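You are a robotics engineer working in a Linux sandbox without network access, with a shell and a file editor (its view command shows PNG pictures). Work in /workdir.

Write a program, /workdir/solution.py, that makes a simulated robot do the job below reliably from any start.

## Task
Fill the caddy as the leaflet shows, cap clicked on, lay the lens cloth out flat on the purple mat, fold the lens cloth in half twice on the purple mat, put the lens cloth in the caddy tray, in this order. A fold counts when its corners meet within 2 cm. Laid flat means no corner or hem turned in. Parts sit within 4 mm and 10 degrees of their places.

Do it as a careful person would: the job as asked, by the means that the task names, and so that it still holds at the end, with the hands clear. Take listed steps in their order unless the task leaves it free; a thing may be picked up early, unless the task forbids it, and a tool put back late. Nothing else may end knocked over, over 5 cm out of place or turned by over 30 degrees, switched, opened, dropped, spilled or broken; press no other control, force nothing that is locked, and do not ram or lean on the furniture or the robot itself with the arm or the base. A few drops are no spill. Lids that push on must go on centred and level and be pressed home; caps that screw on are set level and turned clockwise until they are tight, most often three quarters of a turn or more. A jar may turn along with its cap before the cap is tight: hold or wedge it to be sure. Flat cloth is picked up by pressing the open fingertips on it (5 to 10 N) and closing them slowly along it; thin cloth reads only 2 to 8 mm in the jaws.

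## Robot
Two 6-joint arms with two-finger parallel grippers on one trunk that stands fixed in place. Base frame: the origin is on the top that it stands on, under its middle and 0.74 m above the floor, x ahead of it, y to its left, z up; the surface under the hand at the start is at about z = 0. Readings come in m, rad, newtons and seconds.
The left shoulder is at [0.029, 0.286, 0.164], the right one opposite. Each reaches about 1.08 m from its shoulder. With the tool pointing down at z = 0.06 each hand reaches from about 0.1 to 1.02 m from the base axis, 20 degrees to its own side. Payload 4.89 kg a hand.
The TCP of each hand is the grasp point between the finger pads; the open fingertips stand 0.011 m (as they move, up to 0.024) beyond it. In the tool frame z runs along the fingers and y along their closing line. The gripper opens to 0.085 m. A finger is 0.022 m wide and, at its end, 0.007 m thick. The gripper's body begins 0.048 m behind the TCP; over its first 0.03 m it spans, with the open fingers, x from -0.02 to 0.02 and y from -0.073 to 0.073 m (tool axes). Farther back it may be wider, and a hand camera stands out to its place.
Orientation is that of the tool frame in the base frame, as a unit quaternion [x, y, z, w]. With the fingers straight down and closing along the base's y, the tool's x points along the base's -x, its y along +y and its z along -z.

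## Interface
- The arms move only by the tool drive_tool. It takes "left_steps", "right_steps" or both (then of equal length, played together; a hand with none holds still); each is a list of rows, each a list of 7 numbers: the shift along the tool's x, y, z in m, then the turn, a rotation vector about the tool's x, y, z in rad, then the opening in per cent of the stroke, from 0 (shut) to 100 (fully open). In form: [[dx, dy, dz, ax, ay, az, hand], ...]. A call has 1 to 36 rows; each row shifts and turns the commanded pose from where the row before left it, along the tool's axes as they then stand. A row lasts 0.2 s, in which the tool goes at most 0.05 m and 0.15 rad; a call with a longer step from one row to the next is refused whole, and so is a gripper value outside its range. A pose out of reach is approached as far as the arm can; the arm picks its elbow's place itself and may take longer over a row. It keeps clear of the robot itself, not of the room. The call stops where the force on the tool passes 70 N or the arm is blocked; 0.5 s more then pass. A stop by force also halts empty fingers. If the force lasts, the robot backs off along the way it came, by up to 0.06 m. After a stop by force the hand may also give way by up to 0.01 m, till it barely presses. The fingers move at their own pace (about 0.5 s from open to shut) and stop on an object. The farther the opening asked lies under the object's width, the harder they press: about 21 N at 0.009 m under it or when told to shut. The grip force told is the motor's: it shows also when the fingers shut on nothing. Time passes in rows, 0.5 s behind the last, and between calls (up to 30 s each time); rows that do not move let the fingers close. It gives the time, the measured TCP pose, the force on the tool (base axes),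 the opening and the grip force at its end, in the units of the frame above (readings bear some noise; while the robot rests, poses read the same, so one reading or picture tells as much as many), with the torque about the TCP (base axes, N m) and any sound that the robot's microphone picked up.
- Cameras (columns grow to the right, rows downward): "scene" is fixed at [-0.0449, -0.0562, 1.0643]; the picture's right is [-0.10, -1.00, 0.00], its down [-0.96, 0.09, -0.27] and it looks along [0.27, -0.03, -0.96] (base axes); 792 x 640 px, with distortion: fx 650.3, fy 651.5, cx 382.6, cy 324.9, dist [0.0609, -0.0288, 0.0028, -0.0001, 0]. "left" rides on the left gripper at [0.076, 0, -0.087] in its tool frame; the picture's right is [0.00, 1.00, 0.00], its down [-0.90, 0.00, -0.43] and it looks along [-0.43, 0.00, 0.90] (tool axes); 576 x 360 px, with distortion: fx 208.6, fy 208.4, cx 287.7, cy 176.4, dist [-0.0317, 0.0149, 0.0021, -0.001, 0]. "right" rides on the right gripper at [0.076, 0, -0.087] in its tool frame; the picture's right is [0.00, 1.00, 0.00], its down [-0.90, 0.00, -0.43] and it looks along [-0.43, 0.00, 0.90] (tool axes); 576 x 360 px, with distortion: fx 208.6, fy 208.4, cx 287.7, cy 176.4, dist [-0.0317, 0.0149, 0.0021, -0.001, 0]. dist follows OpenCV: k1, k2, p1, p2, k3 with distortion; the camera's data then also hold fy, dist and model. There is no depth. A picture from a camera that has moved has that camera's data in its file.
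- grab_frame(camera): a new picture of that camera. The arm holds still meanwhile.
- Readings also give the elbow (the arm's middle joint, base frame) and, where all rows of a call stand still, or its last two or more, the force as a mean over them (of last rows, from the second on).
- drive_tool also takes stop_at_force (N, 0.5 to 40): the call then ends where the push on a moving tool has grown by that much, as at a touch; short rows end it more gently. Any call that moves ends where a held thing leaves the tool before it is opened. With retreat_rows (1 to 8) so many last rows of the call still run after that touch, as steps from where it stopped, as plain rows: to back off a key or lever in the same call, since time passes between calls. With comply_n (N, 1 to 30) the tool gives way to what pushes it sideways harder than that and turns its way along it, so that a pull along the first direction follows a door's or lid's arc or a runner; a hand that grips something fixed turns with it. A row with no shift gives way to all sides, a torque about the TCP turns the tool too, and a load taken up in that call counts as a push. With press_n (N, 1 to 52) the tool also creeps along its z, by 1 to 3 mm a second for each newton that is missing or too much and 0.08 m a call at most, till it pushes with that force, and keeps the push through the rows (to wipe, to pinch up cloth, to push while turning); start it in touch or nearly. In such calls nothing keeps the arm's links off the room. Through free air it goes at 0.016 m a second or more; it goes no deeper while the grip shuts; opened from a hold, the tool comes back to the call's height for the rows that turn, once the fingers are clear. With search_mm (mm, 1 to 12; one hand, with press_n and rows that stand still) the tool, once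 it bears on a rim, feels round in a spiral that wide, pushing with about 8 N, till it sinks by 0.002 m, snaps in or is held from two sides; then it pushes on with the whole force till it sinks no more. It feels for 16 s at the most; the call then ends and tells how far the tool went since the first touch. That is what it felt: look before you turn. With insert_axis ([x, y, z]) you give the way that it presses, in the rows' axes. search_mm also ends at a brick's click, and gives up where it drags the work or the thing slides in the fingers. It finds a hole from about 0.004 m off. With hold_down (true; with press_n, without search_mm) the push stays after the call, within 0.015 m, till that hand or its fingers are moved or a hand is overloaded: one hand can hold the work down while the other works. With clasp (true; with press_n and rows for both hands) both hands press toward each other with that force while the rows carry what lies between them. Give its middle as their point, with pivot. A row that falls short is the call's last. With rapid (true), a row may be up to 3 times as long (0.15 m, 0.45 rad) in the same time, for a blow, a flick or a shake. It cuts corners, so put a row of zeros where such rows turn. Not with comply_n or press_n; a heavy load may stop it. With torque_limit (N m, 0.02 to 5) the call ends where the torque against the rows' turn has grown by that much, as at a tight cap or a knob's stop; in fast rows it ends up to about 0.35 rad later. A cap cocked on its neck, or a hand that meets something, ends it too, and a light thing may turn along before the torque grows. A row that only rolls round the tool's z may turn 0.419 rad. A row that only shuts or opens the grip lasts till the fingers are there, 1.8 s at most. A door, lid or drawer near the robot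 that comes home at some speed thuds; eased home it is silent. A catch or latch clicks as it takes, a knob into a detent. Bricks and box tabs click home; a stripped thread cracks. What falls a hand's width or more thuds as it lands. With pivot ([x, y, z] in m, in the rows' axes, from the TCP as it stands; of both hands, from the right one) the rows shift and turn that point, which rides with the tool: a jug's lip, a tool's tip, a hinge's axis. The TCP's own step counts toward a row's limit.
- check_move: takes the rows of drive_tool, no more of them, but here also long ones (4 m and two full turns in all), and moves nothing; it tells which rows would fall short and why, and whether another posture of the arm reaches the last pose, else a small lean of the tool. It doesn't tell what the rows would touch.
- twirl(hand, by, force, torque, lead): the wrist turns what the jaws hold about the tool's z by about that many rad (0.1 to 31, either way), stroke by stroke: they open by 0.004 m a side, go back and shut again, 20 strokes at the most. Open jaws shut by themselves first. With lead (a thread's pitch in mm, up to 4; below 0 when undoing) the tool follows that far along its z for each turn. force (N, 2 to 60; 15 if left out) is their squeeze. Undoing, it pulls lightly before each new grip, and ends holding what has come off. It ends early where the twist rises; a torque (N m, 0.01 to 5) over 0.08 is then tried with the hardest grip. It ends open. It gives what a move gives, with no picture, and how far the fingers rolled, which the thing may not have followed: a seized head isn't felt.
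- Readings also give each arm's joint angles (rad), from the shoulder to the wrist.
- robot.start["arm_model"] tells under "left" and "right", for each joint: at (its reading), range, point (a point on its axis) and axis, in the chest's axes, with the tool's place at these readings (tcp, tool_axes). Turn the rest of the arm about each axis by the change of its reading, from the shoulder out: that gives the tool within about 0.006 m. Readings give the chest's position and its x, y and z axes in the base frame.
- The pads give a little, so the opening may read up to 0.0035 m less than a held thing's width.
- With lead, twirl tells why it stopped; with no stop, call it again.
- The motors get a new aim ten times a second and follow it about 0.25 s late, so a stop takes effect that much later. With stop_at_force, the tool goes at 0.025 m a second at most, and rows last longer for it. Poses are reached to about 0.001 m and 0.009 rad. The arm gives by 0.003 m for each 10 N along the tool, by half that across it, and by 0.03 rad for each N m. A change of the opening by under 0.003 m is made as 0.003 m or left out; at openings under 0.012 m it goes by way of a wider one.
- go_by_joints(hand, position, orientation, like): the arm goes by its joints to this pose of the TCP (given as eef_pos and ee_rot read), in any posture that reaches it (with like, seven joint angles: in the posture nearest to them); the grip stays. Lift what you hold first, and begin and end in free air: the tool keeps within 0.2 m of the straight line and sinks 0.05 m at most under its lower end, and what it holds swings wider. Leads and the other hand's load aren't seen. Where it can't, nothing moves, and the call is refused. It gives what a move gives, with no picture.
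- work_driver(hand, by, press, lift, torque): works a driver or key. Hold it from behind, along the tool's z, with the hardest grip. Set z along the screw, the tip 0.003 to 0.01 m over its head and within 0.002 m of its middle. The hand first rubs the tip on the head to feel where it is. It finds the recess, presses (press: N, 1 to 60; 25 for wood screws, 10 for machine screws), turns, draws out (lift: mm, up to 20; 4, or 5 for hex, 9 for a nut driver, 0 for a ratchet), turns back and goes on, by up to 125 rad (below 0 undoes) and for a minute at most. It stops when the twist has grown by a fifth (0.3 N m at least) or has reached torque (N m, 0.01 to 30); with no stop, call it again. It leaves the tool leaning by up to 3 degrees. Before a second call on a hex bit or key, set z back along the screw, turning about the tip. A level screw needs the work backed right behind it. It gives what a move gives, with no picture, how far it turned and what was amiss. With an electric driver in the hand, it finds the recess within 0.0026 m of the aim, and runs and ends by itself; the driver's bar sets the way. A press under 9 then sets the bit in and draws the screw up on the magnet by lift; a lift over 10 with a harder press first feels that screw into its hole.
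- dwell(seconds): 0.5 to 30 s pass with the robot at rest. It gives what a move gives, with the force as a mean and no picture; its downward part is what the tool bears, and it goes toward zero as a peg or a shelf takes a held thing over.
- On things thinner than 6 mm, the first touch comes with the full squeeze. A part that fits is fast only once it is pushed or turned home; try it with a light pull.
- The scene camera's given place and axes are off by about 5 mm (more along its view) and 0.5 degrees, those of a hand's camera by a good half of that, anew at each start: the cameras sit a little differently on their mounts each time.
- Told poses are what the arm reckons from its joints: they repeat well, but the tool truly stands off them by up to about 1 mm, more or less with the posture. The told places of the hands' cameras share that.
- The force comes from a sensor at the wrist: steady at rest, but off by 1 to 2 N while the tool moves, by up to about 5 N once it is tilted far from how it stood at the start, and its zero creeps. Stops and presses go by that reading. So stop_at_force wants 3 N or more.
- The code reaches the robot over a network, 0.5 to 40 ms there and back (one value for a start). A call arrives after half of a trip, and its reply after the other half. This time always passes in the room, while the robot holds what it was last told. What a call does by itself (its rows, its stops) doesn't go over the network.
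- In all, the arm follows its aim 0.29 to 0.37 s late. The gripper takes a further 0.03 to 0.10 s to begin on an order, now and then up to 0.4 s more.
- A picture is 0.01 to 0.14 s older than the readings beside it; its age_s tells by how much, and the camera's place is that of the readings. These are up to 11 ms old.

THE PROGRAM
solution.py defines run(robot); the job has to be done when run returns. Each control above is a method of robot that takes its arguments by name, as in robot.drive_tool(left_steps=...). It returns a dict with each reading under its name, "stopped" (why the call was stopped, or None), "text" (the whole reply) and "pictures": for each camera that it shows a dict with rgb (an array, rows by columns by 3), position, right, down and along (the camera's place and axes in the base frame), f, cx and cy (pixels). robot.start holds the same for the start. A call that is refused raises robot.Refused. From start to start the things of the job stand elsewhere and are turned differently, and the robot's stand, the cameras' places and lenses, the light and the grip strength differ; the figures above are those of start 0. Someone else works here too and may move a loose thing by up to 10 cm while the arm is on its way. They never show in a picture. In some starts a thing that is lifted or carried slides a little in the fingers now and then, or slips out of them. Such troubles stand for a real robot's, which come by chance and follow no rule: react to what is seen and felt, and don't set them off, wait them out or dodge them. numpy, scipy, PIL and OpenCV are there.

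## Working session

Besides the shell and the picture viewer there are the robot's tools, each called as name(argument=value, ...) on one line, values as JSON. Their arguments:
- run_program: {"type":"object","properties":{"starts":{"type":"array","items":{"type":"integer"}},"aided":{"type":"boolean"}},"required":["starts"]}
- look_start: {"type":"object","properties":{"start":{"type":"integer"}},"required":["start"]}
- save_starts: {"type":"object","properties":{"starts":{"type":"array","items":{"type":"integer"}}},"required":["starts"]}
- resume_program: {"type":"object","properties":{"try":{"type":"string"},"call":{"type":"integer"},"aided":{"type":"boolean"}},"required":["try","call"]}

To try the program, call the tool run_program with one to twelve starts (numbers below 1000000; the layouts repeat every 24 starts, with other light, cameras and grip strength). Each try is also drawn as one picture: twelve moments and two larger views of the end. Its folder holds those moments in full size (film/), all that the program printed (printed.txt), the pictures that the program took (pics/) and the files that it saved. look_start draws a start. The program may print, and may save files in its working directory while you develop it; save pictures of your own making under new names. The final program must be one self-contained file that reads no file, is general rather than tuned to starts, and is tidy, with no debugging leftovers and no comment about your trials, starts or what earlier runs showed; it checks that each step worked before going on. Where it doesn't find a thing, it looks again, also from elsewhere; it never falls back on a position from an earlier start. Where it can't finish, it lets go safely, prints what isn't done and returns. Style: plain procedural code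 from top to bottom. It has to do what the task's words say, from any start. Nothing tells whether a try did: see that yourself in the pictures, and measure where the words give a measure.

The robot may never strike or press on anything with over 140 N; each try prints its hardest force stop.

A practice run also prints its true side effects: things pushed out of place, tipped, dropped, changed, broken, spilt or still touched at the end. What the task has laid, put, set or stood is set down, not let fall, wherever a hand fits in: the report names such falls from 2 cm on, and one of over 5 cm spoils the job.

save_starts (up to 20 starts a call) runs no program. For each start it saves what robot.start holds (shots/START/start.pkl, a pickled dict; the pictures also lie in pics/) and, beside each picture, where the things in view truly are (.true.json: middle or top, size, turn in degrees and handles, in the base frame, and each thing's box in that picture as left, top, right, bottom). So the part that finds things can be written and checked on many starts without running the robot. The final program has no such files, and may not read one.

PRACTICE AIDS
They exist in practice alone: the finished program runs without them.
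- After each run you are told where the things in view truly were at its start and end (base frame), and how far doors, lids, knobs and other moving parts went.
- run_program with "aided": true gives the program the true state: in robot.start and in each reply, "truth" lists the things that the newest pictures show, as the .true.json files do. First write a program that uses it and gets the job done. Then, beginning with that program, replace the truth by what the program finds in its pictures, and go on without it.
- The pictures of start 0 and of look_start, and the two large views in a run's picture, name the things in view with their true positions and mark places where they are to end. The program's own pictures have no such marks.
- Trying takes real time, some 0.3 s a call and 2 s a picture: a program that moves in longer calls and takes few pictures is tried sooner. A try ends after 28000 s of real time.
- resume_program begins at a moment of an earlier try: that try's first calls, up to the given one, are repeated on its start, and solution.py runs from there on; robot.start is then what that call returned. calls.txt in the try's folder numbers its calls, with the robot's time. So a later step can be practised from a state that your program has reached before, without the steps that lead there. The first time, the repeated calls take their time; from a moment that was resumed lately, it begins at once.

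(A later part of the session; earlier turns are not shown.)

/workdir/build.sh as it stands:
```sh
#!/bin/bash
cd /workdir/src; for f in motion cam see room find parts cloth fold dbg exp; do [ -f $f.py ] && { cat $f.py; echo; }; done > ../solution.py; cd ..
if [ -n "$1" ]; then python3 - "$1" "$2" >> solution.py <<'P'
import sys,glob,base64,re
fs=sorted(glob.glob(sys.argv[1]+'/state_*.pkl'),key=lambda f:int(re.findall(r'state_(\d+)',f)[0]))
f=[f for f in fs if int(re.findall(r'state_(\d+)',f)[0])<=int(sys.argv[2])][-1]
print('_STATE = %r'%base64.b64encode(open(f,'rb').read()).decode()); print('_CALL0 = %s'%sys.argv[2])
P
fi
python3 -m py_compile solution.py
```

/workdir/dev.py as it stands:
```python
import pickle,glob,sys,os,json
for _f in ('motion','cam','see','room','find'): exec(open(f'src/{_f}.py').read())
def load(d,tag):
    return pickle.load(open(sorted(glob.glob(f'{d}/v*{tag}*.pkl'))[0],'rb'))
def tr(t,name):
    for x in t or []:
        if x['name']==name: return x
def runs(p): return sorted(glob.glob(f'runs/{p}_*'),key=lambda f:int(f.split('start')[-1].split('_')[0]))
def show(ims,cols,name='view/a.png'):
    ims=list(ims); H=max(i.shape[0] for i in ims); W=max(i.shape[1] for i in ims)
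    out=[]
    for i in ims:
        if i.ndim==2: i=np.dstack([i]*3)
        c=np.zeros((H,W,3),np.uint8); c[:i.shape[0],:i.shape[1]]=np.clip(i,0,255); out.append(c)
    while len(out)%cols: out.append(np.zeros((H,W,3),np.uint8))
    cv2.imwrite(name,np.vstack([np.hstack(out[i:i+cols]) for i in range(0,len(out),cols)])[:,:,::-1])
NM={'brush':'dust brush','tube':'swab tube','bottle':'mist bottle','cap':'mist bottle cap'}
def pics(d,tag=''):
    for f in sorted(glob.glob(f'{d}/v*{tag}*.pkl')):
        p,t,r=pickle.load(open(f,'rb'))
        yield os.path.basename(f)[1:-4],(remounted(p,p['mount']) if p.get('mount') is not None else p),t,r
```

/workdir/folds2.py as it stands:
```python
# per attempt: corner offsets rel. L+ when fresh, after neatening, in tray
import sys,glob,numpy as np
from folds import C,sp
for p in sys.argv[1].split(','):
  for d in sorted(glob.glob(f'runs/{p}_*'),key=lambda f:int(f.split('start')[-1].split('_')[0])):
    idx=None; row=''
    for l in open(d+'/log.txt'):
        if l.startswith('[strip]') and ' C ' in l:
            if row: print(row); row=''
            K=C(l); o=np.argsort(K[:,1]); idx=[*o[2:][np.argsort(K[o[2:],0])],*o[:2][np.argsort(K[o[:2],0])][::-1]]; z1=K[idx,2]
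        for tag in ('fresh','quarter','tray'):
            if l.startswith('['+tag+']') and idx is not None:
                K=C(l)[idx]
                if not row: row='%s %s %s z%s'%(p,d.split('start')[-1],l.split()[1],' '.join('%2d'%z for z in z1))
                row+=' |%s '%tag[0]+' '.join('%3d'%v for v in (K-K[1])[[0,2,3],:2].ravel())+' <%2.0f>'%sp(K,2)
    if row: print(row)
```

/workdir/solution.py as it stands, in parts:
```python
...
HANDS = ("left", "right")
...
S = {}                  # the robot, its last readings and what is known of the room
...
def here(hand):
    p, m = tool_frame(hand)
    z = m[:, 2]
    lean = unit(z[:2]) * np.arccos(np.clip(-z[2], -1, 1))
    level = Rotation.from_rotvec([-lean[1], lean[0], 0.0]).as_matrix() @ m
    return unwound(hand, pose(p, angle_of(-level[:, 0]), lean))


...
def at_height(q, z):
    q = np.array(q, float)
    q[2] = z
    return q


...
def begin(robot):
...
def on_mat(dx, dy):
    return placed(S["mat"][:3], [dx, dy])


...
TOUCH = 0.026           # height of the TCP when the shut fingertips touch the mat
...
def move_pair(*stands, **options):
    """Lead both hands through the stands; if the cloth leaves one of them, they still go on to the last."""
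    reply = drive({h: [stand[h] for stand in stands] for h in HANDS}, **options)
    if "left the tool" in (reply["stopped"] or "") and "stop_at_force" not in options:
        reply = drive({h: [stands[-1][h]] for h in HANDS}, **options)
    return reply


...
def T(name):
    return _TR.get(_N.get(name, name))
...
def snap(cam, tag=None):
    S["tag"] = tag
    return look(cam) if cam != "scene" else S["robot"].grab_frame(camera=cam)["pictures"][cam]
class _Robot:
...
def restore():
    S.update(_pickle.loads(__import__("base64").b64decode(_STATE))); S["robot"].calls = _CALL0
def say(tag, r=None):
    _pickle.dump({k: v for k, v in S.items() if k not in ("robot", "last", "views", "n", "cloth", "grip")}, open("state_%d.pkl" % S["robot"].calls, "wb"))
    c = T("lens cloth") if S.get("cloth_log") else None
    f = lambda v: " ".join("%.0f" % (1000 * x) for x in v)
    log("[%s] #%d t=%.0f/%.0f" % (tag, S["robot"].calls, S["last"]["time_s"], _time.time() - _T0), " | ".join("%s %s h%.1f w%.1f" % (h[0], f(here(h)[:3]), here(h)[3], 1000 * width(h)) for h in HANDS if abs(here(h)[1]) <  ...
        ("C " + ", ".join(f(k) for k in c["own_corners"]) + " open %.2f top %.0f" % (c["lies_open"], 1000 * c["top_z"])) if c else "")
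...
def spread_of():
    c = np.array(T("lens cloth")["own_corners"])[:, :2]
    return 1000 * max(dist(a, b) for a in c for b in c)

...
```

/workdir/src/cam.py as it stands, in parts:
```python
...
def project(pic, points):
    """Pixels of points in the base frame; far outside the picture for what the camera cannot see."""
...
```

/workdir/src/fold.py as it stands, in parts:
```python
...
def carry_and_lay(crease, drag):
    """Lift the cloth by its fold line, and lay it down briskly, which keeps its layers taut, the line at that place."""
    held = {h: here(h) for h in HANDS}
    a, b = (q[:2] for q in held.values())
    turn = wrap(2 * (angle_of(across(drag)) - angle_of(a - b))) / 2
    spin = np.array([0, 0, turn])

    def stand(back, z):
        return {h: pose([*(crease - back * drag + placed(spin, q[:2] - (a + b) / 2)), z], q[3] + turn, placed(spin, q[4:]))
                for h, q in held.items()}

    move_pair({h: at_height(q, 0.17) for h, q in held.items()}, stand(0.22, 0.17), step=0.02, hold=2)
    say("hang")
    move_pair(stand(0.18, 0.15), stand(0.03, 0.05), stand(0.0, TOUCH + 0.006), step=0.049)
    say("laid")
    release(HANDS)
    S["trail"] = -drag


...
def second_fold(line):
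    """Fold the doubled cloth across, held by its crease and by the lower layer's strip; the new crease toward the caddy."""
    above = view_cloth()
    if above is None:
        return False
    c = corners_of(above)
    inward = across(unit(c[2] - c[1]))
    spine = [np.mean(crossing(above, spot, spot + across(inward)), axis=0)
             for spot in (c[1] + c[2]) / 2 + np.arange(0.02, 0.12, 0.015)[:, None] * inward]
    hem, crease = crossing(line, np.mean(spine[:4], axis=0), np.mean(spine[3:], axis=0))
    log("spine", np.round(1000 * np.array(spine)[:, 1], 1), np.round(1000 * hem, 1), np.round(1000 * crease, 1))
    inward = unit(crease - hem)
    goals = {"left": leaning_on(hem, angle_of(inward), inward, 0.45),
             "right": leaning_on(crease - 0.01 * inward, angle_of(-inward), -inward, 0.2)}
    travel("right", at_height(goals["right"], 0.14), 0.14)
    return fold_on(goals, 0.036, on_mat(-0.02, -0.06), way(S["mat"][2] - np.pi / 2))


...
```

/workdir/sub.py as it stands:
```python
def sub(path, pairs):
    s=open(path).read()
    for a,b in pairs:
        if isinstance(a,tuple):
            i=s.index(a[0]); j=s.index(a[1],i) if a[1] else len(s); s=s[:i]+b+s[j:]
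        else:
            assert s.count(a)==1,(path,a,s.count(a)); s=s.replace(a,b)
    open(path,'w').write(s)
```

```bash
cd /workdir; python3 folds2.py 038,039,051,066 | grep '|t' | cut -c1-150
```

```text
038 53 #394 z 5  3  7 18 |q   1  -3   4  -2  -6  -9 <12> |t   6 -12   1  -1  -8 -10 <14>
038 54 #247 z 6  5  3 13 |q  -8  -3  -1  -1  -2 -13 <13> |t  -3  -5  -1  -1  -3 -12 <12>
038 63 #252 z 7  6 11 10 |q -12  -2  -5  -1  -4  -9 <12> |t  -5 -10  -9  -2  -8 -12 <14>
038 66 #343 z 9  7  3  7 |q  -1  -4   2  -2  -3  -8 < 9> |t   3  -2   1   1  -5  -3 < 8>
039 56 #236 z 5  3 10 10 |q -11  -5  -9 -14  -9  -5 <17> |t -11 -19   1 -15   0  -5 <22>
039 57 #213 z 6  6  8 10 |q  -6   0   5  -3  -3  -6 <11> |t  -2  -5   5  -2  -3  -6 < 9>
039 61 #224 z 5  3  7 12 |q  -9   4   1  -3   7 -24 <32> |t  -4  -9   0  -1   4 -19 <19>
039 68 #259 z 8  8  4 13 |q  -8  -9  -6  -2   1 -16 <16> |t  -7 -14  -5  -2   2 -15 <16>
039 70 #377 z 8  8  3  5 |q  -5   2   1  -1 -13 -43 <46> |t   1 -13   1   4  -4 -11 <17>
039 71 #472 z 7  3  8  9 |q   0  -5   5  -2   1 -11 <11> |t   6 -19   4  -2   1 -13 <20>
039 72 #242 z 5  3  5  6 |q -13  -2  -4   1  -2  -9 <13> |t -12 -10  -1  -1   0 -10 <16>
039 74 #520 z10  3  3  9 |q  -8  -7 -10  -2  -3 -13 <13> |t  -9  -7 -11  -1  -6 -11 <13>
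039 76 #191 z 5  3  4  5 |q  -3   2 -14  -4 -16 -14 <21> |t   6 -17  -5  -2  -2 -17 <19>
039 79 #274 z 9  3  5  7 |q  -3   1  12  -1   2 -10 <15> |t   9 -18  10  -1  -1  -9 <20>
039 88 #266 z 7  3 15 14 |q  -9  -3  -9 -38  -6  -1 <39> |t  -8 -13  -2 -42  -3  -2 <42>
051 75 #451 z 5  3  3  5 |f  -8  -4  -5  -6  -5 -11 <12> |q  -8  -4  -4  -3  -5  -9 <10> |t  -7  -2  -3  -3  -3  -9 < 9>
051 77 #295 z 7  3  8  9 |f  -6  -4   4 -10  -5 -14 <15> |q  -3  -7   2  -7  -6 -13 <14> |t  -2 -10   1  -5  -7 -12 <14>
051 78 #240 z 7  3  3 13 |f   2   0   8  -1   4 -11 <12> |q   3  -1   8  -1   5 -11 <12> |t   3  -4   7   0   2 -14 <15>
051 80 #213 z 7  3 15 15 |f   0   2  -1  -9  -6  -3 <11> |q   1  -4   0  -8  -5  -4 < 8> |t  -1  -3  -2 -11  -6  -6 <11>
051 81 #299 z12 15  4  6 |f  -3   6   0  14   0   1 <14> |q  -3   6  -2  14   0   1 <14> |t  -3   2  -2  10   0  -3 <13>
051 84 #223 z11  3  6  7 |f  -7  -2  -4  -1 -11  -7 <13> |q  -7  -2  -4  -1 -10  -7 <12> |t  -4  -1  -4  -2 -11 -10 <15>
051 85 #239 z 5  3  4 11 |f  -4   3  -1   0 -11 -37 <41> |q  -4   2   0   0 -10 -37 <39> |t  -3   2   0   0  -7 -34 <36>
051 86 #249 z 5  3  5 11 |f   1  -2  10  -7   7 -23 <24> |q   3  -5   8  -4   3 -18 <18> |t   2  -2   7  -3   5 -16 <17>
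051 87 #493 z13  3  3  6 |f -16  -8   2  -4  -2 -11 <18> |q -14  -9   2  -5  -1 -14 <17> |t -15  -8   2  -5   0 -15 <17>
051 89 #244 z 7  3  9  9 |f -10   0   3  -1  -2 -13 <15> |q  -8   1   3  -1  -1 -14 <17> |t  -7   1   2   0  -3 -14 <16>
066 90 #359 z 6 12 17 15 |q  -5  -9 -16 -48  -8  -9 <51> |t  -8  -5 -19 -26 -12  -1 <32>
066 91 #219 z 5  3  7 16 |q -10  -2  -1  -2 -18 -16 <24> |t  -7   1  -2   1  -6 -12 <14>
066 92 #231 z 6  4  3  5 |q  -5 -12  -5  -3  -6 -33 <34> |t  -4  -9  -5  -1  -4 -14 <15>
066 93 #487 z15  6  3  9 |q -13  -5  -6  -8  -8 -18 <20> |t -11   0  -3  -3  -5 -11 <13>
066 94 #444 z 5  9 15 17 |q -22  -3 -17   0  -6  -6 <22> |t -22  -3 -12   1  -8  -8 <22>
066 95 #226 z 8  3  3  7 |q -12  -1  -8   1  -8  -9 <12> |t -11   0  -9   1  -9 -11 <14>
066 96 #378 z11  3  3  7 |q -11  -6  -1  -2 -36 -17 <40> |t  -9  -7  -3  -1 -18 -11 <21>
066 99 #222 z10  5  3  5 |q -10  -2   4  -2  -5 -12 <14> |t  -6  -2   2  -1  -4 -15 <16>
066 100 #388 z 5  3  7  6 |q -15  -3  -2  -1  -6  -9 <15> |t -14   0  -1  -2  -6 -10 <14>
066 102 #239 z10  3 10 15 |q  -7 -10   0  -2  -8 -11 <14> |t  -2 -20   0  -2  -7 -13 <20>
```

```bash
cd /workdir; ls -t *.py src/*.py | head -30; ls runs | sed 's/_.*//' | uniq -c | tail -18 | tr '\n' ' '; for p in 052 053 054 055 056 057 058 059 060 061 063 065; do ls -d runs/${p}_* | head -2; done; grep -n "hang\|laid\|held" runs/051_start85/log.txt | cut -c1-220
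```

```text
f1.py
solution.py
src/find.py
src/exp.py
src/parts.py
src/cloth.py
exp_drop.py
src/room.py
cad.py
src/fold.py
spans.py
exp_head2.py
folds2.py
exp_head.py
tray.py
exp_full.py
hang.py
src/motion.py
folds.py
st.py
lay.py
src/dbg.py
src/see.py
src/cam.py
sub.py
seq.py
lint.py
crop.py
plan.py
dev.py
      1 049       1 050      12 051       1 052       1 053       1 054       1 055       1 056       1 057       1 058       1 059       1 060       5 061       6 062       1 063       6 064       1 065      12 066 runs/052_start85
runs/053_start85
runs/054_start85
runs/055_start85
runs/056_start85
runs/057_start85
runs/058_start85
runs/059_start85
runs/060_start85
runs/061_start80
runs/061_start84
runs/063_start74
runs/065_start25
50:[taut] #128 t=219/340 l 219 127 330 h0.2 w1.9 | r 220 -65 329 h0.4 w3.5 stopped in row 9 (right hand): the force on the tool changed by as muc C 267 -75 169, 250 -61 323, 199 129 244, 171 150 165 open 0.13 top 332
57:[taut] #149 t=270/469 l 540 116 330 h-3.0 w2.9 | r 540 -54 331 h0.3 w2.6 stopped in row 15 (left hand): the force on the tool changed by as muc C 539 -62 274, 542 -83 74, 537 145 78, 527 117 292 open 0.17 top 318
82:[held] #198 t=366/625 l 397 166 47 h-1.5 w2.9 | r 409 -81 44 h-1.5 w2.9  C 291 -100 10, 533 -88 3, 518 187 3, 273 174 3 open 0.90 top 35
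83:[hang] #199 t=369/636 l 475 153 170 h-1.6 w2.9 | r 475 -92 170 h-1.6 w2.9  C 471 -105 25, 476 -102 21, 473 168 22, 472 166 20 open 0.10 top 160
84:[laid] #200 t=373/650 l 304 155 30 h-1.6 w2.9 | r 304 -93 31 h-1.6 w2.9  C 428 -107 3, 430 -105 11, 429 171 5, 429 170 3 open 0.48 top 20
97:[held] #232 t=447/784 l 428 33 46 h-3.1 w3.2 | r 316 32 46 h0.0 w2.6  C 432 -90 3, 426 -87 9, 425 154 5, 434 153 3 open 0.45 top 43
98:[hang] #233 t=451/806 l 416 171 169 h-3.1 w3.2 | r 303 170 171 h-0.0 w2.6  C 415 163 19, 407 162 27, 415 182 26, 418 181 20 open 0.09 top 163
99:[laid] #234 t=455/824 l 416 1 33 h-3.1 w3.5 | r 304 2 32 h0.0 w2.9  C 417 124 3, 408 87 5, 413 125 6, 418 124 5 open 0.24 top 26
```

```bash
cd /workdir; for p in 052 053 054 055 056 057 058; do for d in runs/${p}_*; do echo $d; cut -c1-170 $d/log.txt | grep -v "^\[" | head -14; done; done 2>/dev/null | head -90
```

```text
runs/052_start85
start    hand [171 169] 418 181 20 | 415 182 26 | 415 163 19 | 407 162 27 <22>
step     hand [171 150] 418 174  3 | 412 176  6 | 416 157  3 | 409 158 12 <19>
step     hand [152 137] 418 177  3 | 413 180  3 | 417 156  3 | 408 137  3 <43>
step     hand [133 125] 417 180  3 | 414 183  3 | 418 156  3 | 408 137  3 <46>
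step     hand [114 113] 417 178  6 | 414 183  3 | 418 155  3 | 408 136  9 <47>
step     hand [ 95 100] 419 175  8 | 414 183  3 | 418 155  3 | 408 135 11 <48>
step     hand [77 87] 419 170 12 | 414 179  7 | 418 155  3 | 407 132 13 <48>
step     hand [59 75] 419 156  9 | 414 165  5 | 417 156  8 | 407 117 13 <49>
step     hand [39 63] 417 148  4 | 412 157  3 | 415 149  3 | 406 109  6 <48>
step     hand [20 49] 418 134  4 | 414 142  3 | 417 135  3 | 407  97  5 <46>
step     hand [ 1 33] 418 123  5 | 412 126  6 | 418 124  3 | 408  86  5 <40>
rel      hand [  1 140] 419 123  5 | 414 126  6 | 419 123  3 | 409  85  5 <41>
runs/053_start85
runs/054_start85
runs/055_start85
runs/056_start85
runs/057_start85
runs/058_start85
```

```bash
cd /workdir; for p in 053 054 055 056 057 058 059 060; do for d in runs/${p}_*; do echo $d; ls $d | head -8 | tr '\n' ' '; cat $d/printed.txt 2>/dev/null | cut -c1-130 | tail -14; done; done 2>/dev/null | head -130; cat exp_head2.py
```

```text
runs/053_start85
calls.txt film film.png printed.txt solution.py A     4  -2 |   1 -18 |  -6 -18 z21 26 21 29 <19>   ->  4  -2 |   2 -17 |  -5 -17 z23 28 22 30 <18>
old   3  -1 |   0 -17 |  -6 -16 z21 26 20 29 <17>   ->  5   0 |   5  -1 |   0 -11 z 7  8  5  4 <12>
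B     1  -1 |  -1 -16 |  -5 -14 z21 26 19 29 <16>   ->  3   3 |   6   1 |   1 -10 z 6 10  6  4 <13>
old   2  -1 |   1 -16 |  -4 -14 z21 26 19 29 <16>   ->  3   2 |   8   1 |   1 -10 z 6 10  6  4 <13>
C     6  -2 |   5 -16 |   0 -12 z21 26 19 30 <17>   ->  6  -3 |   5 -15 |  -1 -12 z22 27 21 31 <16>
old   6  -2 |   6 -14 |   1 -11 z20 25 19 30 <15>   ->  3   1 |   9   0 |   3 -12 z 6  9  6  4 <13>
D     2  -2 |   3 -18 |  -2 -13 z20 25 18 29 <18>   ->  2   1 |   8   0 |   5 -14 z 6 11  6  3 <15>
old   1  -1 |   3 -15 |  -1 -12 z21 26 19 30 <15>   ->  1   2 |   8   1 |   5 -11 z 6 10  6  4 <14>
A     2  -1 |   4 -15 |   1 -11 z21 25 19 31 <16>   ->  1  -1 |   2 -14 |  -2 -10 z21 27 20 31 <14>
B     1  -2 |   3 -16 |   0 -12 z21 25 19 31 <16>   ->  1   3 |   6   2 |   6 -12 z 6 11  6  3 <16>
C     1  -1 |   2 -17 |   0 -12 z20 25 19 30 <17>   ->  1  -1 |   2 -15 |  -2 -10 z21 27 20 31 <15>
D     2  -1 |   1 -17 |   0 -13 z21 26 19 31 <17>   ->  2   2 |   6   1 |   6 -14 z 6 11  6  3 <16>
runs/054_start85
calls.txt film film.png pics printed.txt solution.py v001_left_t.pkl v002_left_t.pkl 200 157   3  -2 |   0 -19 |  -7 -20 z 8 14  8 16 <21>  -14
174 152   4  -2 |   0 -25 |  -6 -25 z 3  8  4 12 <26>  -16
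148 147   4   0 |   0 -17 |  -7 -37 z 3  7  3  6 <39>  -9
122 142   4   1 |   0  -2 |  -7 -40 z 5  8  5  3 <42>  -6
96 137   4   1 |  -1  -2 |  -4 -41 z 3  6  3  3 <43>  7
70 132   4   2 |  -1  -1 |  -4 -39 z 3  6  3  3 <42>  15
45 112   4   2 |  -2  -2 |  -5 -40 z 3  6  3  9 <43>  39
20 91   4   2 |  -1  -2 |  -3 -38 z 3  6  3 13 <41>  62
-5 70   3   2 |  -2  -3 |  -1 -42 z 3  6  3 11 <44>  69
-30 50   3   2 |  -2  -2 |  -3 -42 z 3  6  3  5 <44>  76
-50 31   3   2 |   0   0 |  -1 -39 z 4  7  3  5 <41>  84
runs/055_start85
calls.txt film film.png pics printed.txt solution.py v001_left_t.pkl v002_left_t.pkl 170 170   1  -1 |   2 -13 |  -6 -15 z19 28 18 25 <16> 
170 150   1  -2 |   2 -14 |  -4 -13 z 3  9  3 10 <14> 
151 137   2  -2 |   3 -15 |  -5 -26 z 3  3  3  3 <26> 
132 125   2  -2 |   3 -18 |  -6 -30 z 3  3  3  7 <31> 
114 112   2  -2 |   3 -18 |  -6 -32 z 3  3  3 11 <33> 
95 100   2  -5 |   2 -22 |  -7 -41 z 9  7  3 14 <42> 
76 88   1  -5 |  -2  -7 |  -9 -42 z11  9  6 13 <43> 
58 75   2  -4 |  -1  -4 | -10 -41 z 9  9  7  5 <42> 
39 62   2  -1 |  -1   0 |  -9 -36 z 4  6  3  5 <37> 
20 50   2   1 |  -1   2 |  -8 -33 z 4  6  3  4 <36> 
0 35   2   3 |   1   2 |  -6 -32 z 5  7  3  4 <36> 
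rel   1   3 |   1   1 |  -7 -32 z 4  7  3  4 <36>
runs/056_start85
calls.txt film film.png pics printed.txt solution.py v001_left_t.pkl v002_left_t.pkl laid  6  -2 |   6  -1 |  -4 -38 z 5  6  3  5 <38>
hang  2  -1 |   0 -20 |  -9 -13 z18 22 16 31 <20>
laid  4  -1 |   5  -1 |  -4 -38 z 5  7  3  4 <38>
hang  3  -1 |   2 -17 |  -8 -14 z16 20 15 29 <17>
laid  3   1 |   4   0 |  -4 -37 z 4  7  3  4 <39>
hang  3  -1 |   1 -18 |  -8 -12 z17 21 16 29 <18>
laid  3   1 |   5   1 |  -4 -37 z 5  7  3  4 <39>
rel   3   1 |   5   0 |  -5 -38 z 5  7  3  4 <40>
runs/057_start85
calls.txt film film.png pics printed.txt solution.py v001_left_t.pkl v002_left_t.pkl laid  6  -2 |   6  -1 |  -4 -38 z 5  6  3  5 <38>
hang  2  -1 |   0 -20 |  -9 -13 z18 22 16 31 <20>
shak  3  -2 |   1 -21 |  -8 -13 z30 34 30 43 <21>
laid  4   1 |   5   0 |  -5 -39 z 5  7  3  4 <41>
hang  3  -1 |   1 -18 |  -8 -15 z16 21 15 31 <18>
shak  3  -1 |   1 -19 |  -7 -13 z21 26 20 34 <19>
laid  5   0 |   6  -1 |  -4 -38 z 5  7  3  4 <39>
hang  3  -2 |   1 -20 |  -7 -15 z17 21 16 31 <20>
shak  3  -1 |   0 -18 |  -7 -14 z32 36 29 44 <18>
laid  5   0 |   5   0 |  -4 -38 z 5  7  3  4 <39>
hang  2  -1 |   1 -19 |  -6 -16 z18 22 18 33 <19>
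runs/058_start85
calls.txt film film.png printed.txt solution.py laid  6  -2 |   6  -1 |  -4 -38 z 5  6  3  5 <38>
-20 20 32.2/0.1 30.1/0.4 29.1/0.0 28.0/-0.1 27.2/-0.1
60 60 31.9/0.0 30.0/0.1 29.0/0.8 28.8/2.0 28.3/5.3
15 29 32.1/0.4 30.5/2.6 30.1/5.0 30.0/9.1
15 60 31.9/0.4 30.7/1.7 30.1/5.1 29.8/9.1
15 8 31.6/-0.2 30.2/0.3 29.4/2.8 29.1/4.7 28.8/9.5
40 29 32.1/-0.1 30.3/1.7 29.9/4.3 29.5/6.9 29.2/11.8
60 29 32.0/-0.1 30.2/1.8 30.1/2.3 29.5/7.3
15 45 32.0/0.3 30.6/2.3 30.2/5.2 29.8/9.4
15 29 32.2/-0.1 30.4/2.5 30.0/4.9 29.7/9.0
15 90 31.7/0.1 30.6/1.2 29.9/3.7 29.5/7.0 29.2/12.1
end   2  -1 |   2  -2 |  -9 -38 z 5  6  3  5 <39>
runs/059_start85
calls.txt film film.png printed.txt solution.py fast  2   2 |   4  -1 |  -4  -8 z 5  9  5  3 <12>
hang  2  -1 |  -2 -19 |  -9 -19 z17 23 15 24 <21>
old   4   1 |   7   0 |   2 -11 z 6  9  6  3 <12>
hang  0  -1 |   1 -21 |  -8 -19 z18 22 15 24 <21>
fast  1   3 |   5   2 |   1  -8 z 6 10  6  3 <11>
hang -1   0 |  -2 -21 |  -6 -20 z18 24 15 25 <21>
steep  3   2 |   3   0 |  -3 -10 z 6 10  5  4 <13>
hang -1   0 |  -3 -20 |  -8 -18 z18 25 18 26 <20>
skim  1   3 |   2   2 |   2 -10 z 7 10  6  4 <13>
runs/060_start85
calls.txt film film.png printed.txt solution.py old   6  -2 |   6  -1 |  -4 -38 z 5  6  3  5 <38>
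hang  2  -1 |   0 -20 | -10 -14 z18 22 16 31 <20>
fast  2   2 |   5   1 |  -1 -10 z 6  8  5  4 <13>
hang  1  -1 |  -1 -15 |  -9 -15 z16 21 14 26 <17>
fast  2   3 |   5   2 |  -1 -10 z 6 10  6  4 <13>
hang  0   0 |  -2 -16 |  -8 -13 z18 23 15 28 <16>
skim  2   3 |   3   2 |   2 -12 z 7  9  6  4 <15>
hang  2  -1 |  -2 -17 |  -7 -15 z18 24 16 28 <17>
rapid  2   5 |   0   4 |   0 -10 z 7 12  6  4 <15>
hang  1  -1 |  -3 -19 |  -5 -16 z18 23 16 29 <19>
rapid  3   4 |   1   4 |   2 -11 z 7 12  6  4 <15>
def rel(tag):
    K = 1000 * np.array(T("lens cloth")["own_corners"])
    if "idx" not in S:
        raise SystemExit
    K = K[S["idx"]]
    log("%-8s" % tag, "#%d" % S["robot"].calls, "hand", np.round(1000 * here("right")[:3]).astype(int), " | ".join("%3.0f %3.0f" % tuple(k[:2]) for k in (K - K[1])[[0, 2, 3]]), "z", np.round(K[:, 2]).astype(int), "%.0f" % spread_of(), "top %.0f" % (1000 * T("lens cloth")["top_z"]))
def index_corners():
    K = np.array(T("lens cloth")["own_corners"]); o = np.argsort(K[:, 1])
    S["idx"] = [*o[2:][np.argsort(K[o[2:], 0])], *o[:2][np.argsort(K[o[:2], 0])][::-1]]
```

```bash
cd /workdir; cat hang.py | head -20; python3 - <<'E'
exec(open('dev.py').read())
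ims=[]
for p in ('054','055','056','057'):
    for n,q,t,r in pics(runs(p)[0]):
        im=q['rgb'].copy(); K=np.array(tr(t,'lens cloth')['own_corners'])
        big=cv2.resize(im[20:260,168:408],None,fx=2,fy=2,interpolation=cv2.INTER_CUBIC)
        for k in K:
            u=(project(q,k)-[168,20])*2; cv2.circle(big,(int(u[0]),int(u[1])),2,(255,0,0),-1)
        cv2.putText(big,p+' '+str(np.round(1000*np.array(r['left_eef_pos'])[1:])),(5,20),0,0.6,(255,255,255),2)
        ims.append(big)
show(ims,4)
E
```

```text
# hang.py PREFIXES: fold-2 hang state flare vs result
import sys,glob,re,numpy as np
from folds import C,sp
for p in sys.argv[1].split(','):
  for d in sorted(glob.glob(f'runs/{p}_*'),key=lambda f:int(f.split('start')[-1].split('_')[0])):
    one=None
    for l in open(d+'/log.txt'):
        if l.startswith('[strip]') and ' C ' in l: one=C(l)
        if l.startswith('[held]'): call=re.search(r'#(\d+) t=\d+/(\d+)',l).groups(); held=C(l)
        if l.startswith('[hang]') and one is not None:
            hang=C(l); y=int(l.split(' l ')[1].split()[1])
        if l.startswith('[laid]') and one is not None:
            o=np.argsort(one[:,1]); idx=[*o[2:][np.argsort(one[o[2:],0])],*o[:2][np.argsort(one[o[:2],0])][::-1]]
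            K=C(l)[idx]; H=hang[idx]; yl=int(l.split(' l ')[1].split()[1])
            print(d[5:8],d.split('start')[-1],'#%s/%s'%call,'| z0',*['%2d'%z for z in held[idx][:,2]],'| hang',*['%3d/%2d'%(h[1]-y,h[2]) for h in H],'| len',*['%3d'%(k[1]-yl) for k in K],'| %2.0f'%sp(K,2))
            one=None
```

View /workdir/view/a.png

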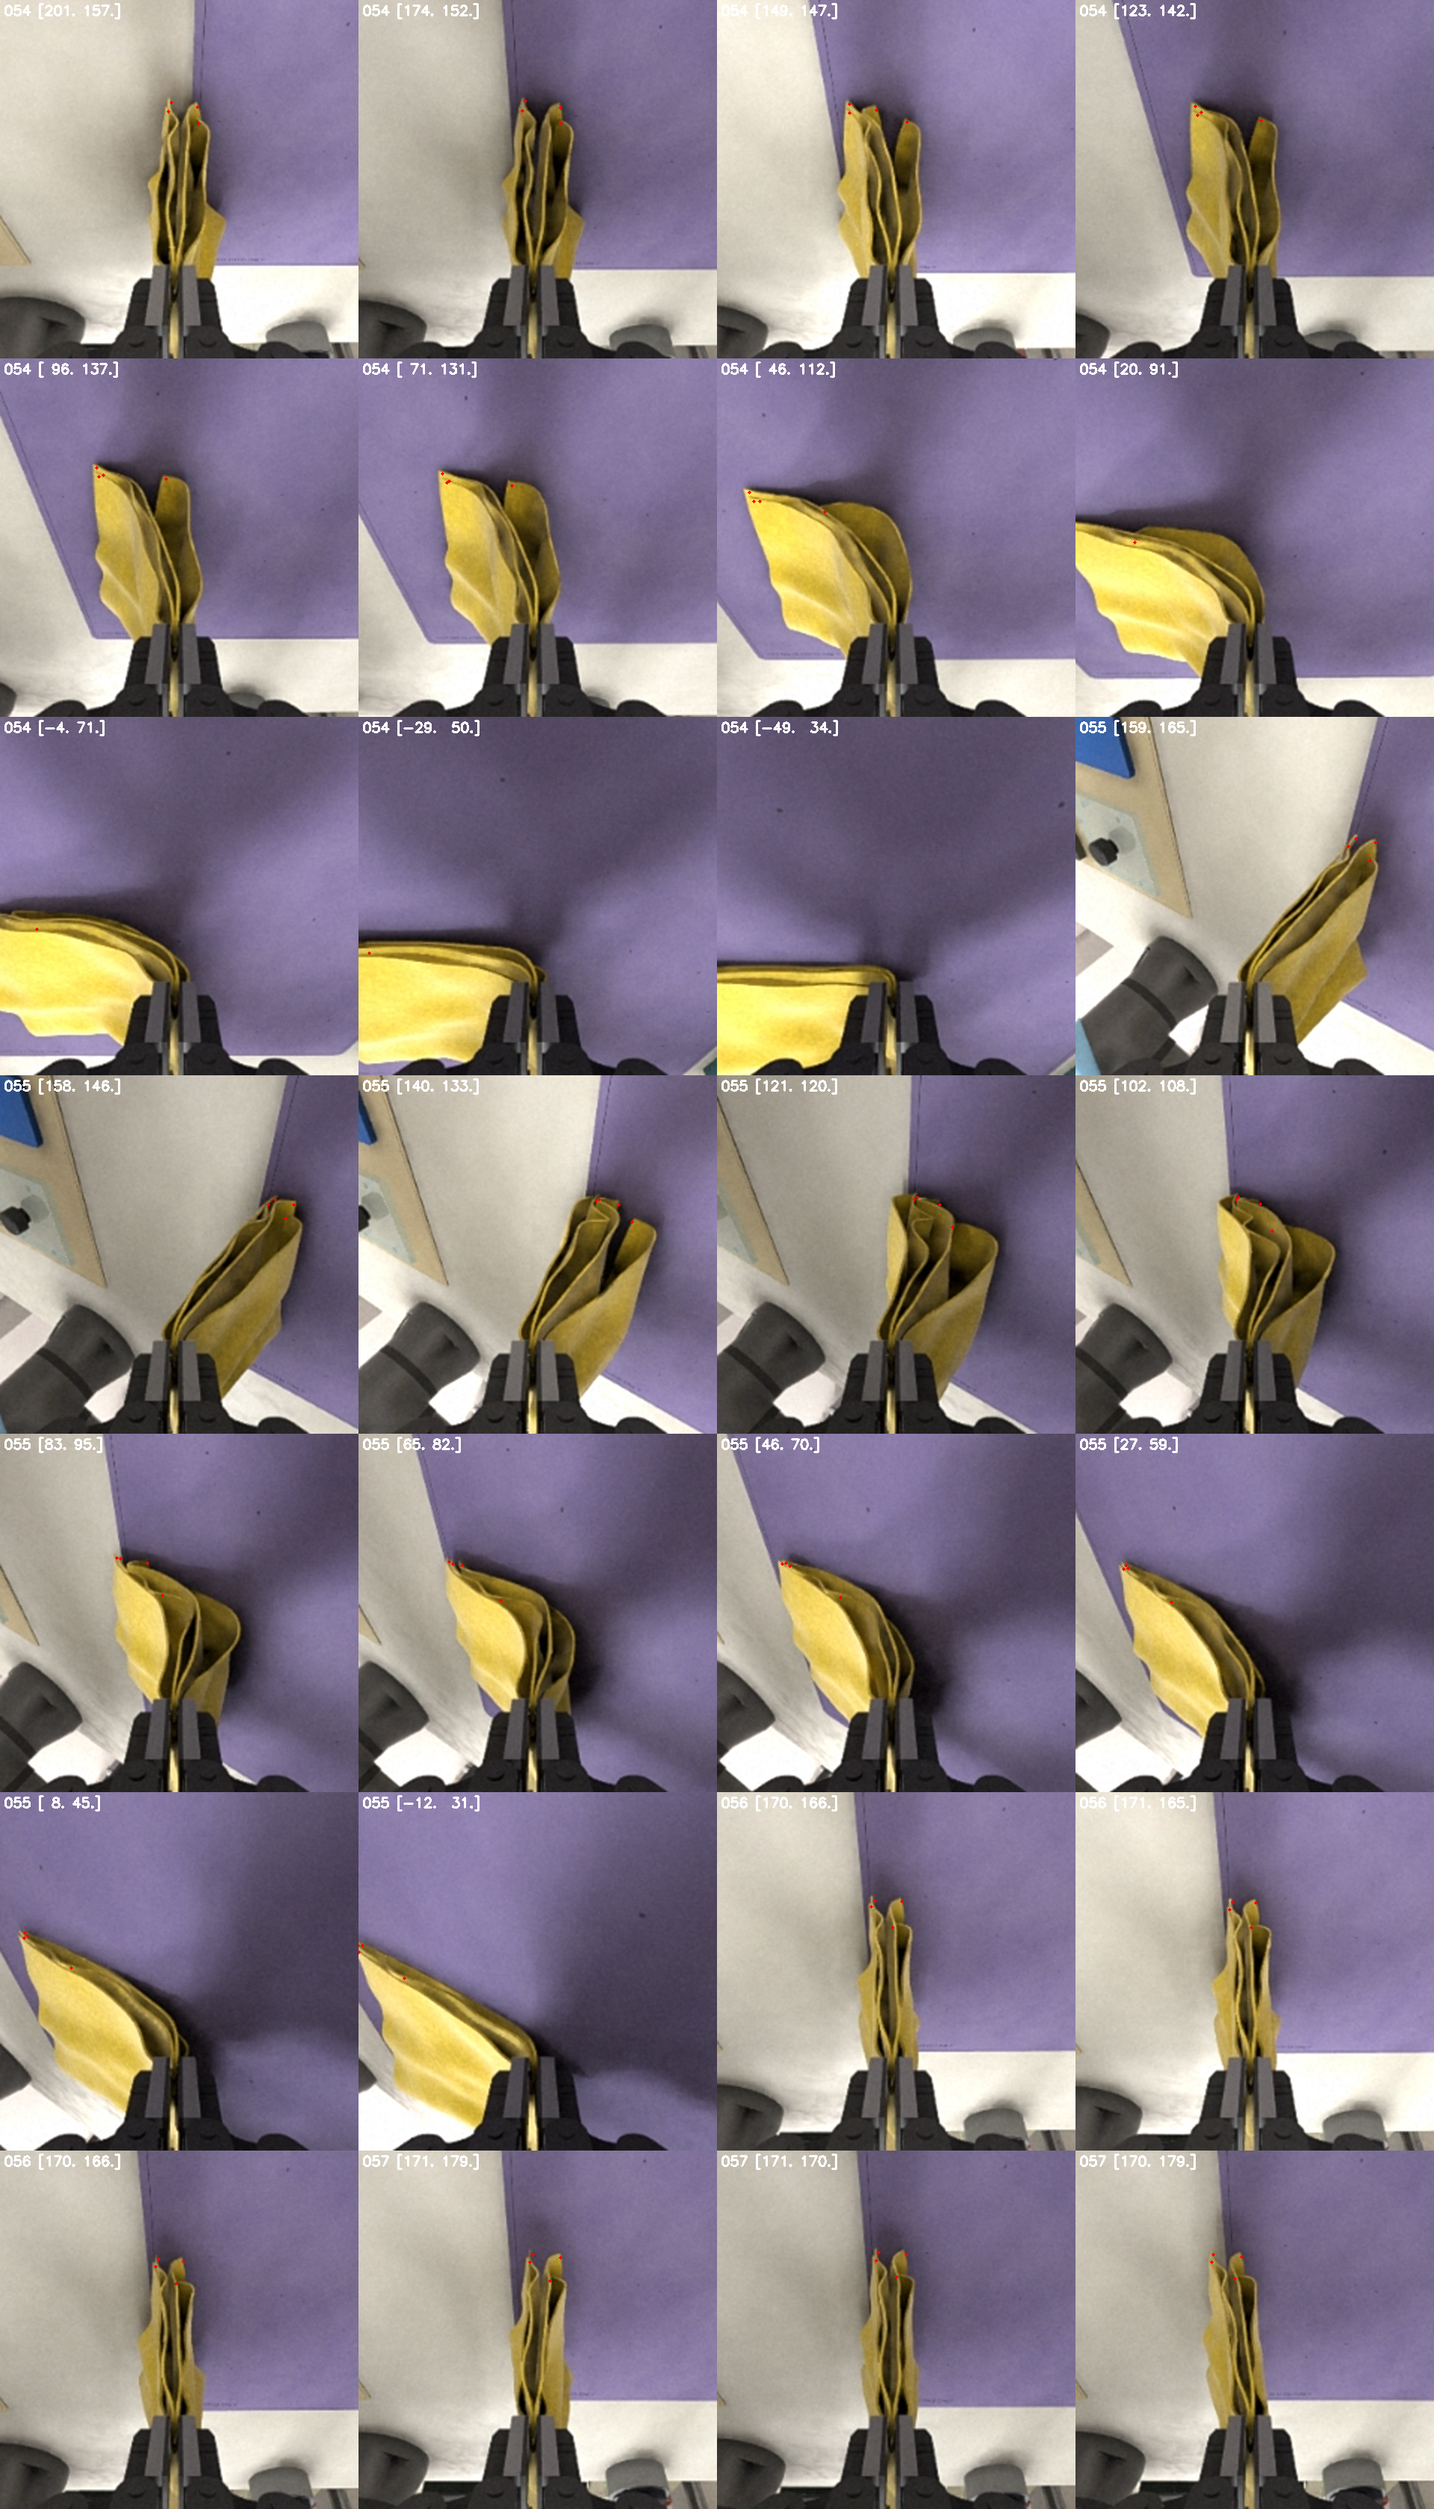

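```bash
cd /workdir; python3 - <<'E'
from sub import sub
sub('src/fold.py',[('''    move_pair({h: at_height(q, 0.17) for h, q in held.items()}, stand(0.22, 0.17), step=0.02, hold=2)
    say("hang")
    move_pair(stand(0.18, 0.15), stand(0.03, 0.05), stand(0.0, TOUCH + 0.006), step=0.049)
''','''    move_pair({h: at_height(q, 0.17) for h, q in held.items()}, stand(0.17, 0.17), step=0.02, hold=2)
    say("hang")
    move_pair(stand(0.17, 0.15), stand(0.02, 0.05), stand(0.0, TOUCH + 0.005), step=0.015)
'''),("and lay it down briskly, which keeps its layers taut, the line at that place.","and lay it down trailing, the line at that place."),
("on_mat(-0.02, -0.06)","on_mat(-0.02, -0.01)")])
E
cp -r src src_bak_0450
sed -n '/^def run/,$p' runs/060_start85/solution.py | grep -v '^_STATE' | cut -c1-200
```

```text
def run(robot):
    begin(_Robot(robot)); restore(); S["cloth_log"] = True
    S["idx"] = [3, 2, 0, 1]
    a = {h: here(h) for h in HANDS}
    def stand(back, z, lean=0.0):
        out = {}
        for h, q in a.items():
            m = Rotation.from_rotvec([lean, 0, 0]).as_matrix() @ axes_of(q)
            zz = m[:, 2]; l = unit(zz[:2]) * np.arccos(-zz[2])
            level = Rotation.from_rotvec([-l[1], l[0], 0.0]).as_matrix() @ m
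            tip = q[:3] + 0.024 * axes_of(q)[:, 2] + [0, back - 0.17, z - 0.17]
            out[h] = pose(tip - 0.024 * zz, angle_of(-level[:, 0]), l)
        return out
    def hang(): move_pair(stand(0.02, 0.06), stand(0.13, 0.17), stand(0.19, 0.17), step=0.02, hold=2); print(corners("hang"))
    move_pair(stand(0.17, 0.15), stand(0.02, 0.05), stand(0.0, 0.031), step=0.015); print(corners("old"))
    for k in range(2):
        hang()
        move_pair(stand(0.15, 0.15), stand(0.0, 0.05), stand(-0.03, 0.033), step=0.049); print(corners("fast"))
    hang()
    move_pair(stand(0.19, 0.13), stand(0.05, 0.125), stand(-0.03, 0.05), stand(-0.05, 0.033), step=0.04); print(corners("skim"))
    hang()
    move_pair(stand(0.11, 0.15), stand(0.03, 0.09), stand(-0.05, 0.035), step=0.12, rapid=True); print(corners("rapid"))
    hang()
    move_pair(stand(0.11, 0.15), stand(0.03, 0.09), stand(-0.05, 0.035), step=0.12, rapid=True); print(corners("rapid"))

_CALL0 = 233
```

```bash
cd /workdir; sed -n '/^def corners(/,/^def run/p' runs/060_start85/solution.py | head -8
cat > src/exp.py <<'E'
def corners(tag):
    K = 1000 * np.array(T("lens cloth")["own_corners"])[S["idx"]]
    return "%-6s" % tag + " | ".join("%3.0f %3.0f" % tuple(k[:2]) for k in (K - K[1])[[0, 2, 3]]) + " z" + " ".join("%2.0f" % z for z in K[:, 2]) + " <%.0f>" % spread_of()
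def run(robot):
    begin(_Robot(robot)); restore(); S["cloth_log"] = True
    S["idx"] = [3, 2, 0, 1]
    a = {h: here(h) for h in HANDS}
    def stand(back, z):
        return {h: q + [0, back - 0.17, z - 0.17, 0, 0, 0] for h, q in a.items()}
    def hang(): move_pair(stand(0.02, 0.06), stand(0.13, 0.17), stand(0.19, 0.17), step=0.02, hold=2); print(corners("hang"))
    def skim(step):
        move_pair(stand(0.16, 0.15), stand(0.09, 0.13), step=step, hold=1); snap("left", "a"); print(corners("a"))
        move_pair(stand(0.04, 0.11), step=0.015, hold=1); snap("left", "b"); print(corners("b"))
        move_pair(stand(-0.03, 0.05), stand(-0.05, 0.031), step=0.015); print(corners("laid"))
    move_pair(stand(0.19, 0.17), hold=2)
    skim(0.015); hang()
    skim(0.049); hang()
    move_pair(stand(0.15, 0.15), stand(0.0, 0.05), stand(-0.03, 0.033), step=0.049); print(corners("fast")); hang()
    skim(0.015); hang()
    skim(0.049)
E
./build.sh runs/051_start85 233
```

```text
def corners(tag):
    K = 1000 * np.array(T("lens cloth")["own_corners"])[S["idx"]]
    return "%-4s" % tag + " | ".join("%3.0f %3.0f" % tuple(k[:2]) for k in (K - K[1])[[0, 2, 3]]) + " z" + " ".join("%2.0f" % z for z in K[:, 2]) + " <%.0f>" % spread_of()
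def run(robot):
```

resume_program(try="runs/051_start85", call=233, aided=true)

```text
start 85: the program ran to its end; ended at 497 s after 26 calls; force stops 0; side effects: polishing cloth is still touched; picture: runs/067_start85/film.png
truly, at the start (base frame, m): dust brush middle [0.601, 0.299, 0.007], turned 33.0 degrees; swab tube middle [0.399, 0.284, 0.036], turned 16.0 degrees; mist bottle middle [0.251, 0.243, 0.05], turned 100.0 degrees; mist bottle cap middle [0.323, 0.232, 0.013], turned 168.0 degrees; lens cloth middle [0.09, 0.184, 0.017], its own corners [[0.184, 0.16, 0.006], [0.163, 0.239, 0.011], [0.002, 0.163, 0.001], [0.094, 0.082, 0.001]], 26% lying open; purple mat top [0.38, 0.01, 0.002], turned -90.0 degrees; caddy tray top [0.322, -0.282, 0.004], turned -90.0 degrees; leaflet middle [0.637, 0.68, 0.133], turned -90.0 degrees; thumb nut middle [0.485, 0.49, 0.009], turned -90.0 degrees; thumb nut middle [0.485, 0.542, 0.009], turned -90.0 degrees; thumb nut middle [0.485, 0.594, 0.009], turned -90.0 degrees; leaflet middle [0.645, -0.35, 0.133], turned -90.0 degrees; thumb nut middle [0.485, 0.646, 0.009], turned -90.0 degrees; top pad middle [0.42, 0.465, 0.006], turned -90.0 degrees; new screen middle [0.42, 0.608, 0.01], turned -90.0 degrees; cleaning caddy middle [0.35, -0.282, 0.01], turned -90.0 degrees
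truly, at the end (base frame, m): dust brush middle [0.445, -0.283, 0.022], turned -90.0 degrees; swab tube middle [0.444, -0.356, 0.04], turned -44.0 degrees; mist bottle middle [0.444, -0.206, 0.054], turned 43.0 degrees; mist bottle cap middle [0.444, -0.206, 0.094], turned 100.0 degrees; lens cloth middle [0.351, 0.009, 0.007], its own corners [[0.416, 0.075, 0.006], [0.419, 0.064, 0.004], [0.413, 0.072, 0.013], [0.417, 0.076, 0.008]], 24% lying open; purple mat top [0.38, 0.01, 0.002], turned -90.0 degrees; caddy tray top [0.322, -0.282, 0.004], turned -90.0 degrees; cleaning caddy middle [0.35, -0.282, 0.01], turned -90.0 degrees; leaflet middle [0.645, -0.35, 0.133], turned -90.0 degrees
a       4  -4 |   1  -5 |  -4 -37 z 4  4  3  3 <37>
b       4  -2 |   1  -4 |  -3 -30 z 4  4  3  8 <30>
laid    4  -2 |   3  -7 |   1 -27 z10 14  4 13 <27>
hang    4  -1 |   0 -24 |  -5 -22 z16 21 18 25 <24>
a       3   1 |  -1   0 |  -2 -35 z 4  6  3  3 <36>
b       2   2 |  -1   0 |  -3 -20 z 4  6  3  3 <23>
laid    3   3 |   4   2 |   3 -10 z 6 11  5  3 <13>
hang    3  -1 |   1 -21 |  -2 -20 z17 22 16 25 <21>
fast    4   3 |   4   2 |   3  -7 z 7 11  5  3 <10>
hang    4  -1 |   0 -20 |   0 -18 z17 21 16 25 <20>
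a       3  -1 |   0  -3 |  -1 -25 z 4  6  3  3 <25>
b       4   0 |   1  -1 |   1 -15 z 5  7  3  3 <15>
laid    5   2 |   6   2 |   7  -9 z 7 12  6  3 <11>
hang    4  -1 |   0 -20 |   1 -21 z16 21 16 24 <21>
a       3   2 |  -2   1 |  -1 -23 z 4  7  3  3 <25>
b       3   2 |  -2   1 |   0 -14 z 5  7  4  3 <16>
laid    4   4 |   3   3 |   6  -8 z 8 13  6  4 <12>
```

```bash
cd /workdir; cat > lefts.py <<'E'
exec(open('dev.py').read())
ims=[]
for d in sys.argv[1:]:
    for n,q,t,r in pics(d,'left_[ab]'):
        im=q['rgb'].copy(); K=np.array(tr(t,'lens cloth')['own_corners'])
        big=cv2.resize(im[50:220,150:340],None,fx=2,fy=2,interpolation=cv2.INTER_CUBIC)
        for k in K:
            u=(project(q,k)-[150,50])*2; cv2.circle(big,(int(u[0]),int(u[1])),2,(255,0,0),-1)
        cv2.putText(big,n,(5,20),0,0.6,(255,255,255),2)
        ims.append(big)
show(ims,4)
E
python3 lefts.py runs/067_start85
```

```text
(no output)
```

View /workdir/view/a.png

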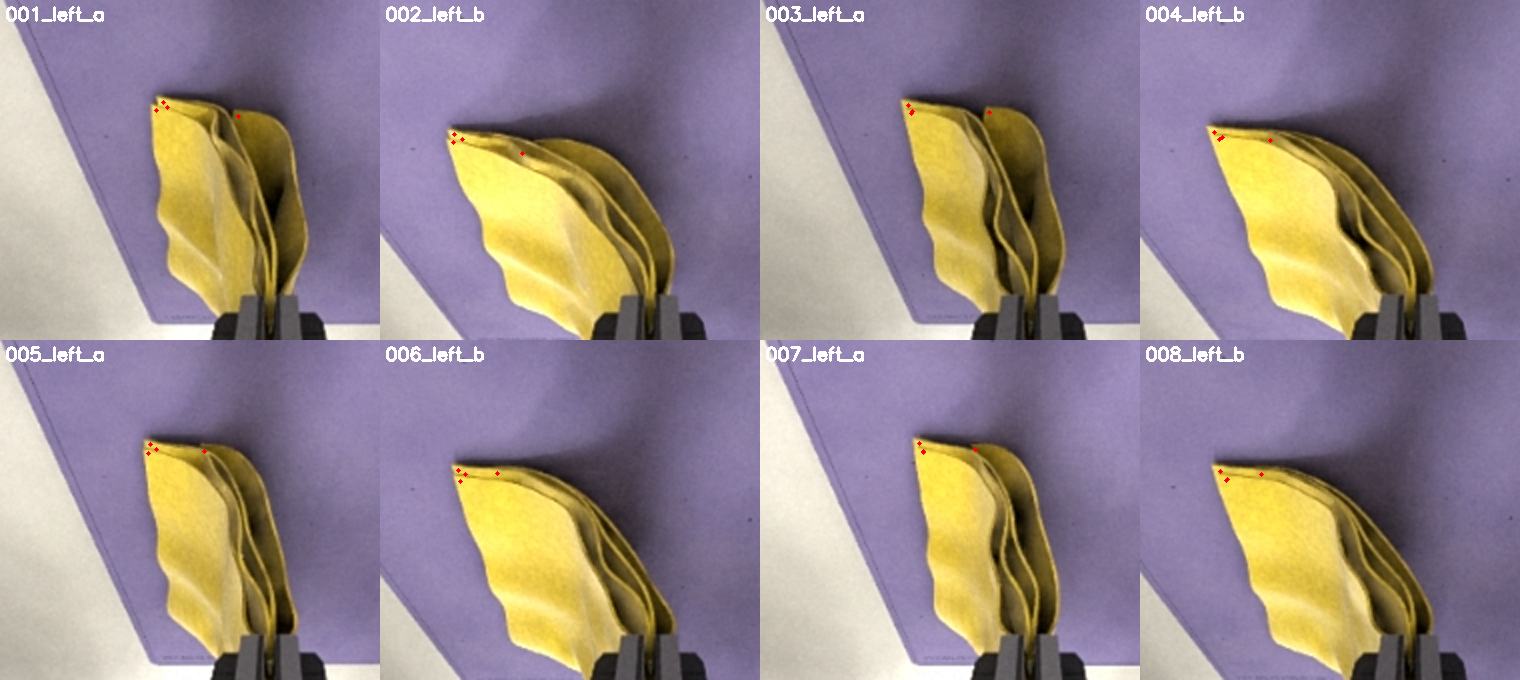

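```bash
cd /workdir; python3 - <<'E'
from sub import sub
sub('src/exp.py',[(("    move_pair(stand(0.19, 0.17), hold=2)",None),'''    move_pair(stand(0.19, 0.17), hold=2)
    for back, z in ((0.16, 0.15), (0.12, 0.125), (0.08, 0.10), (0.05, 0.095), (0.02, 0.09), (-0.02, 0.08), (-0.06, 0.05), (-0.08, 0.031)):
        move_pair(stand(back, z), step=0.03); print(corners("%.2f" % back))
''')])
E
./build.sh runs/051_start85 233
```

```text
(no output)
```

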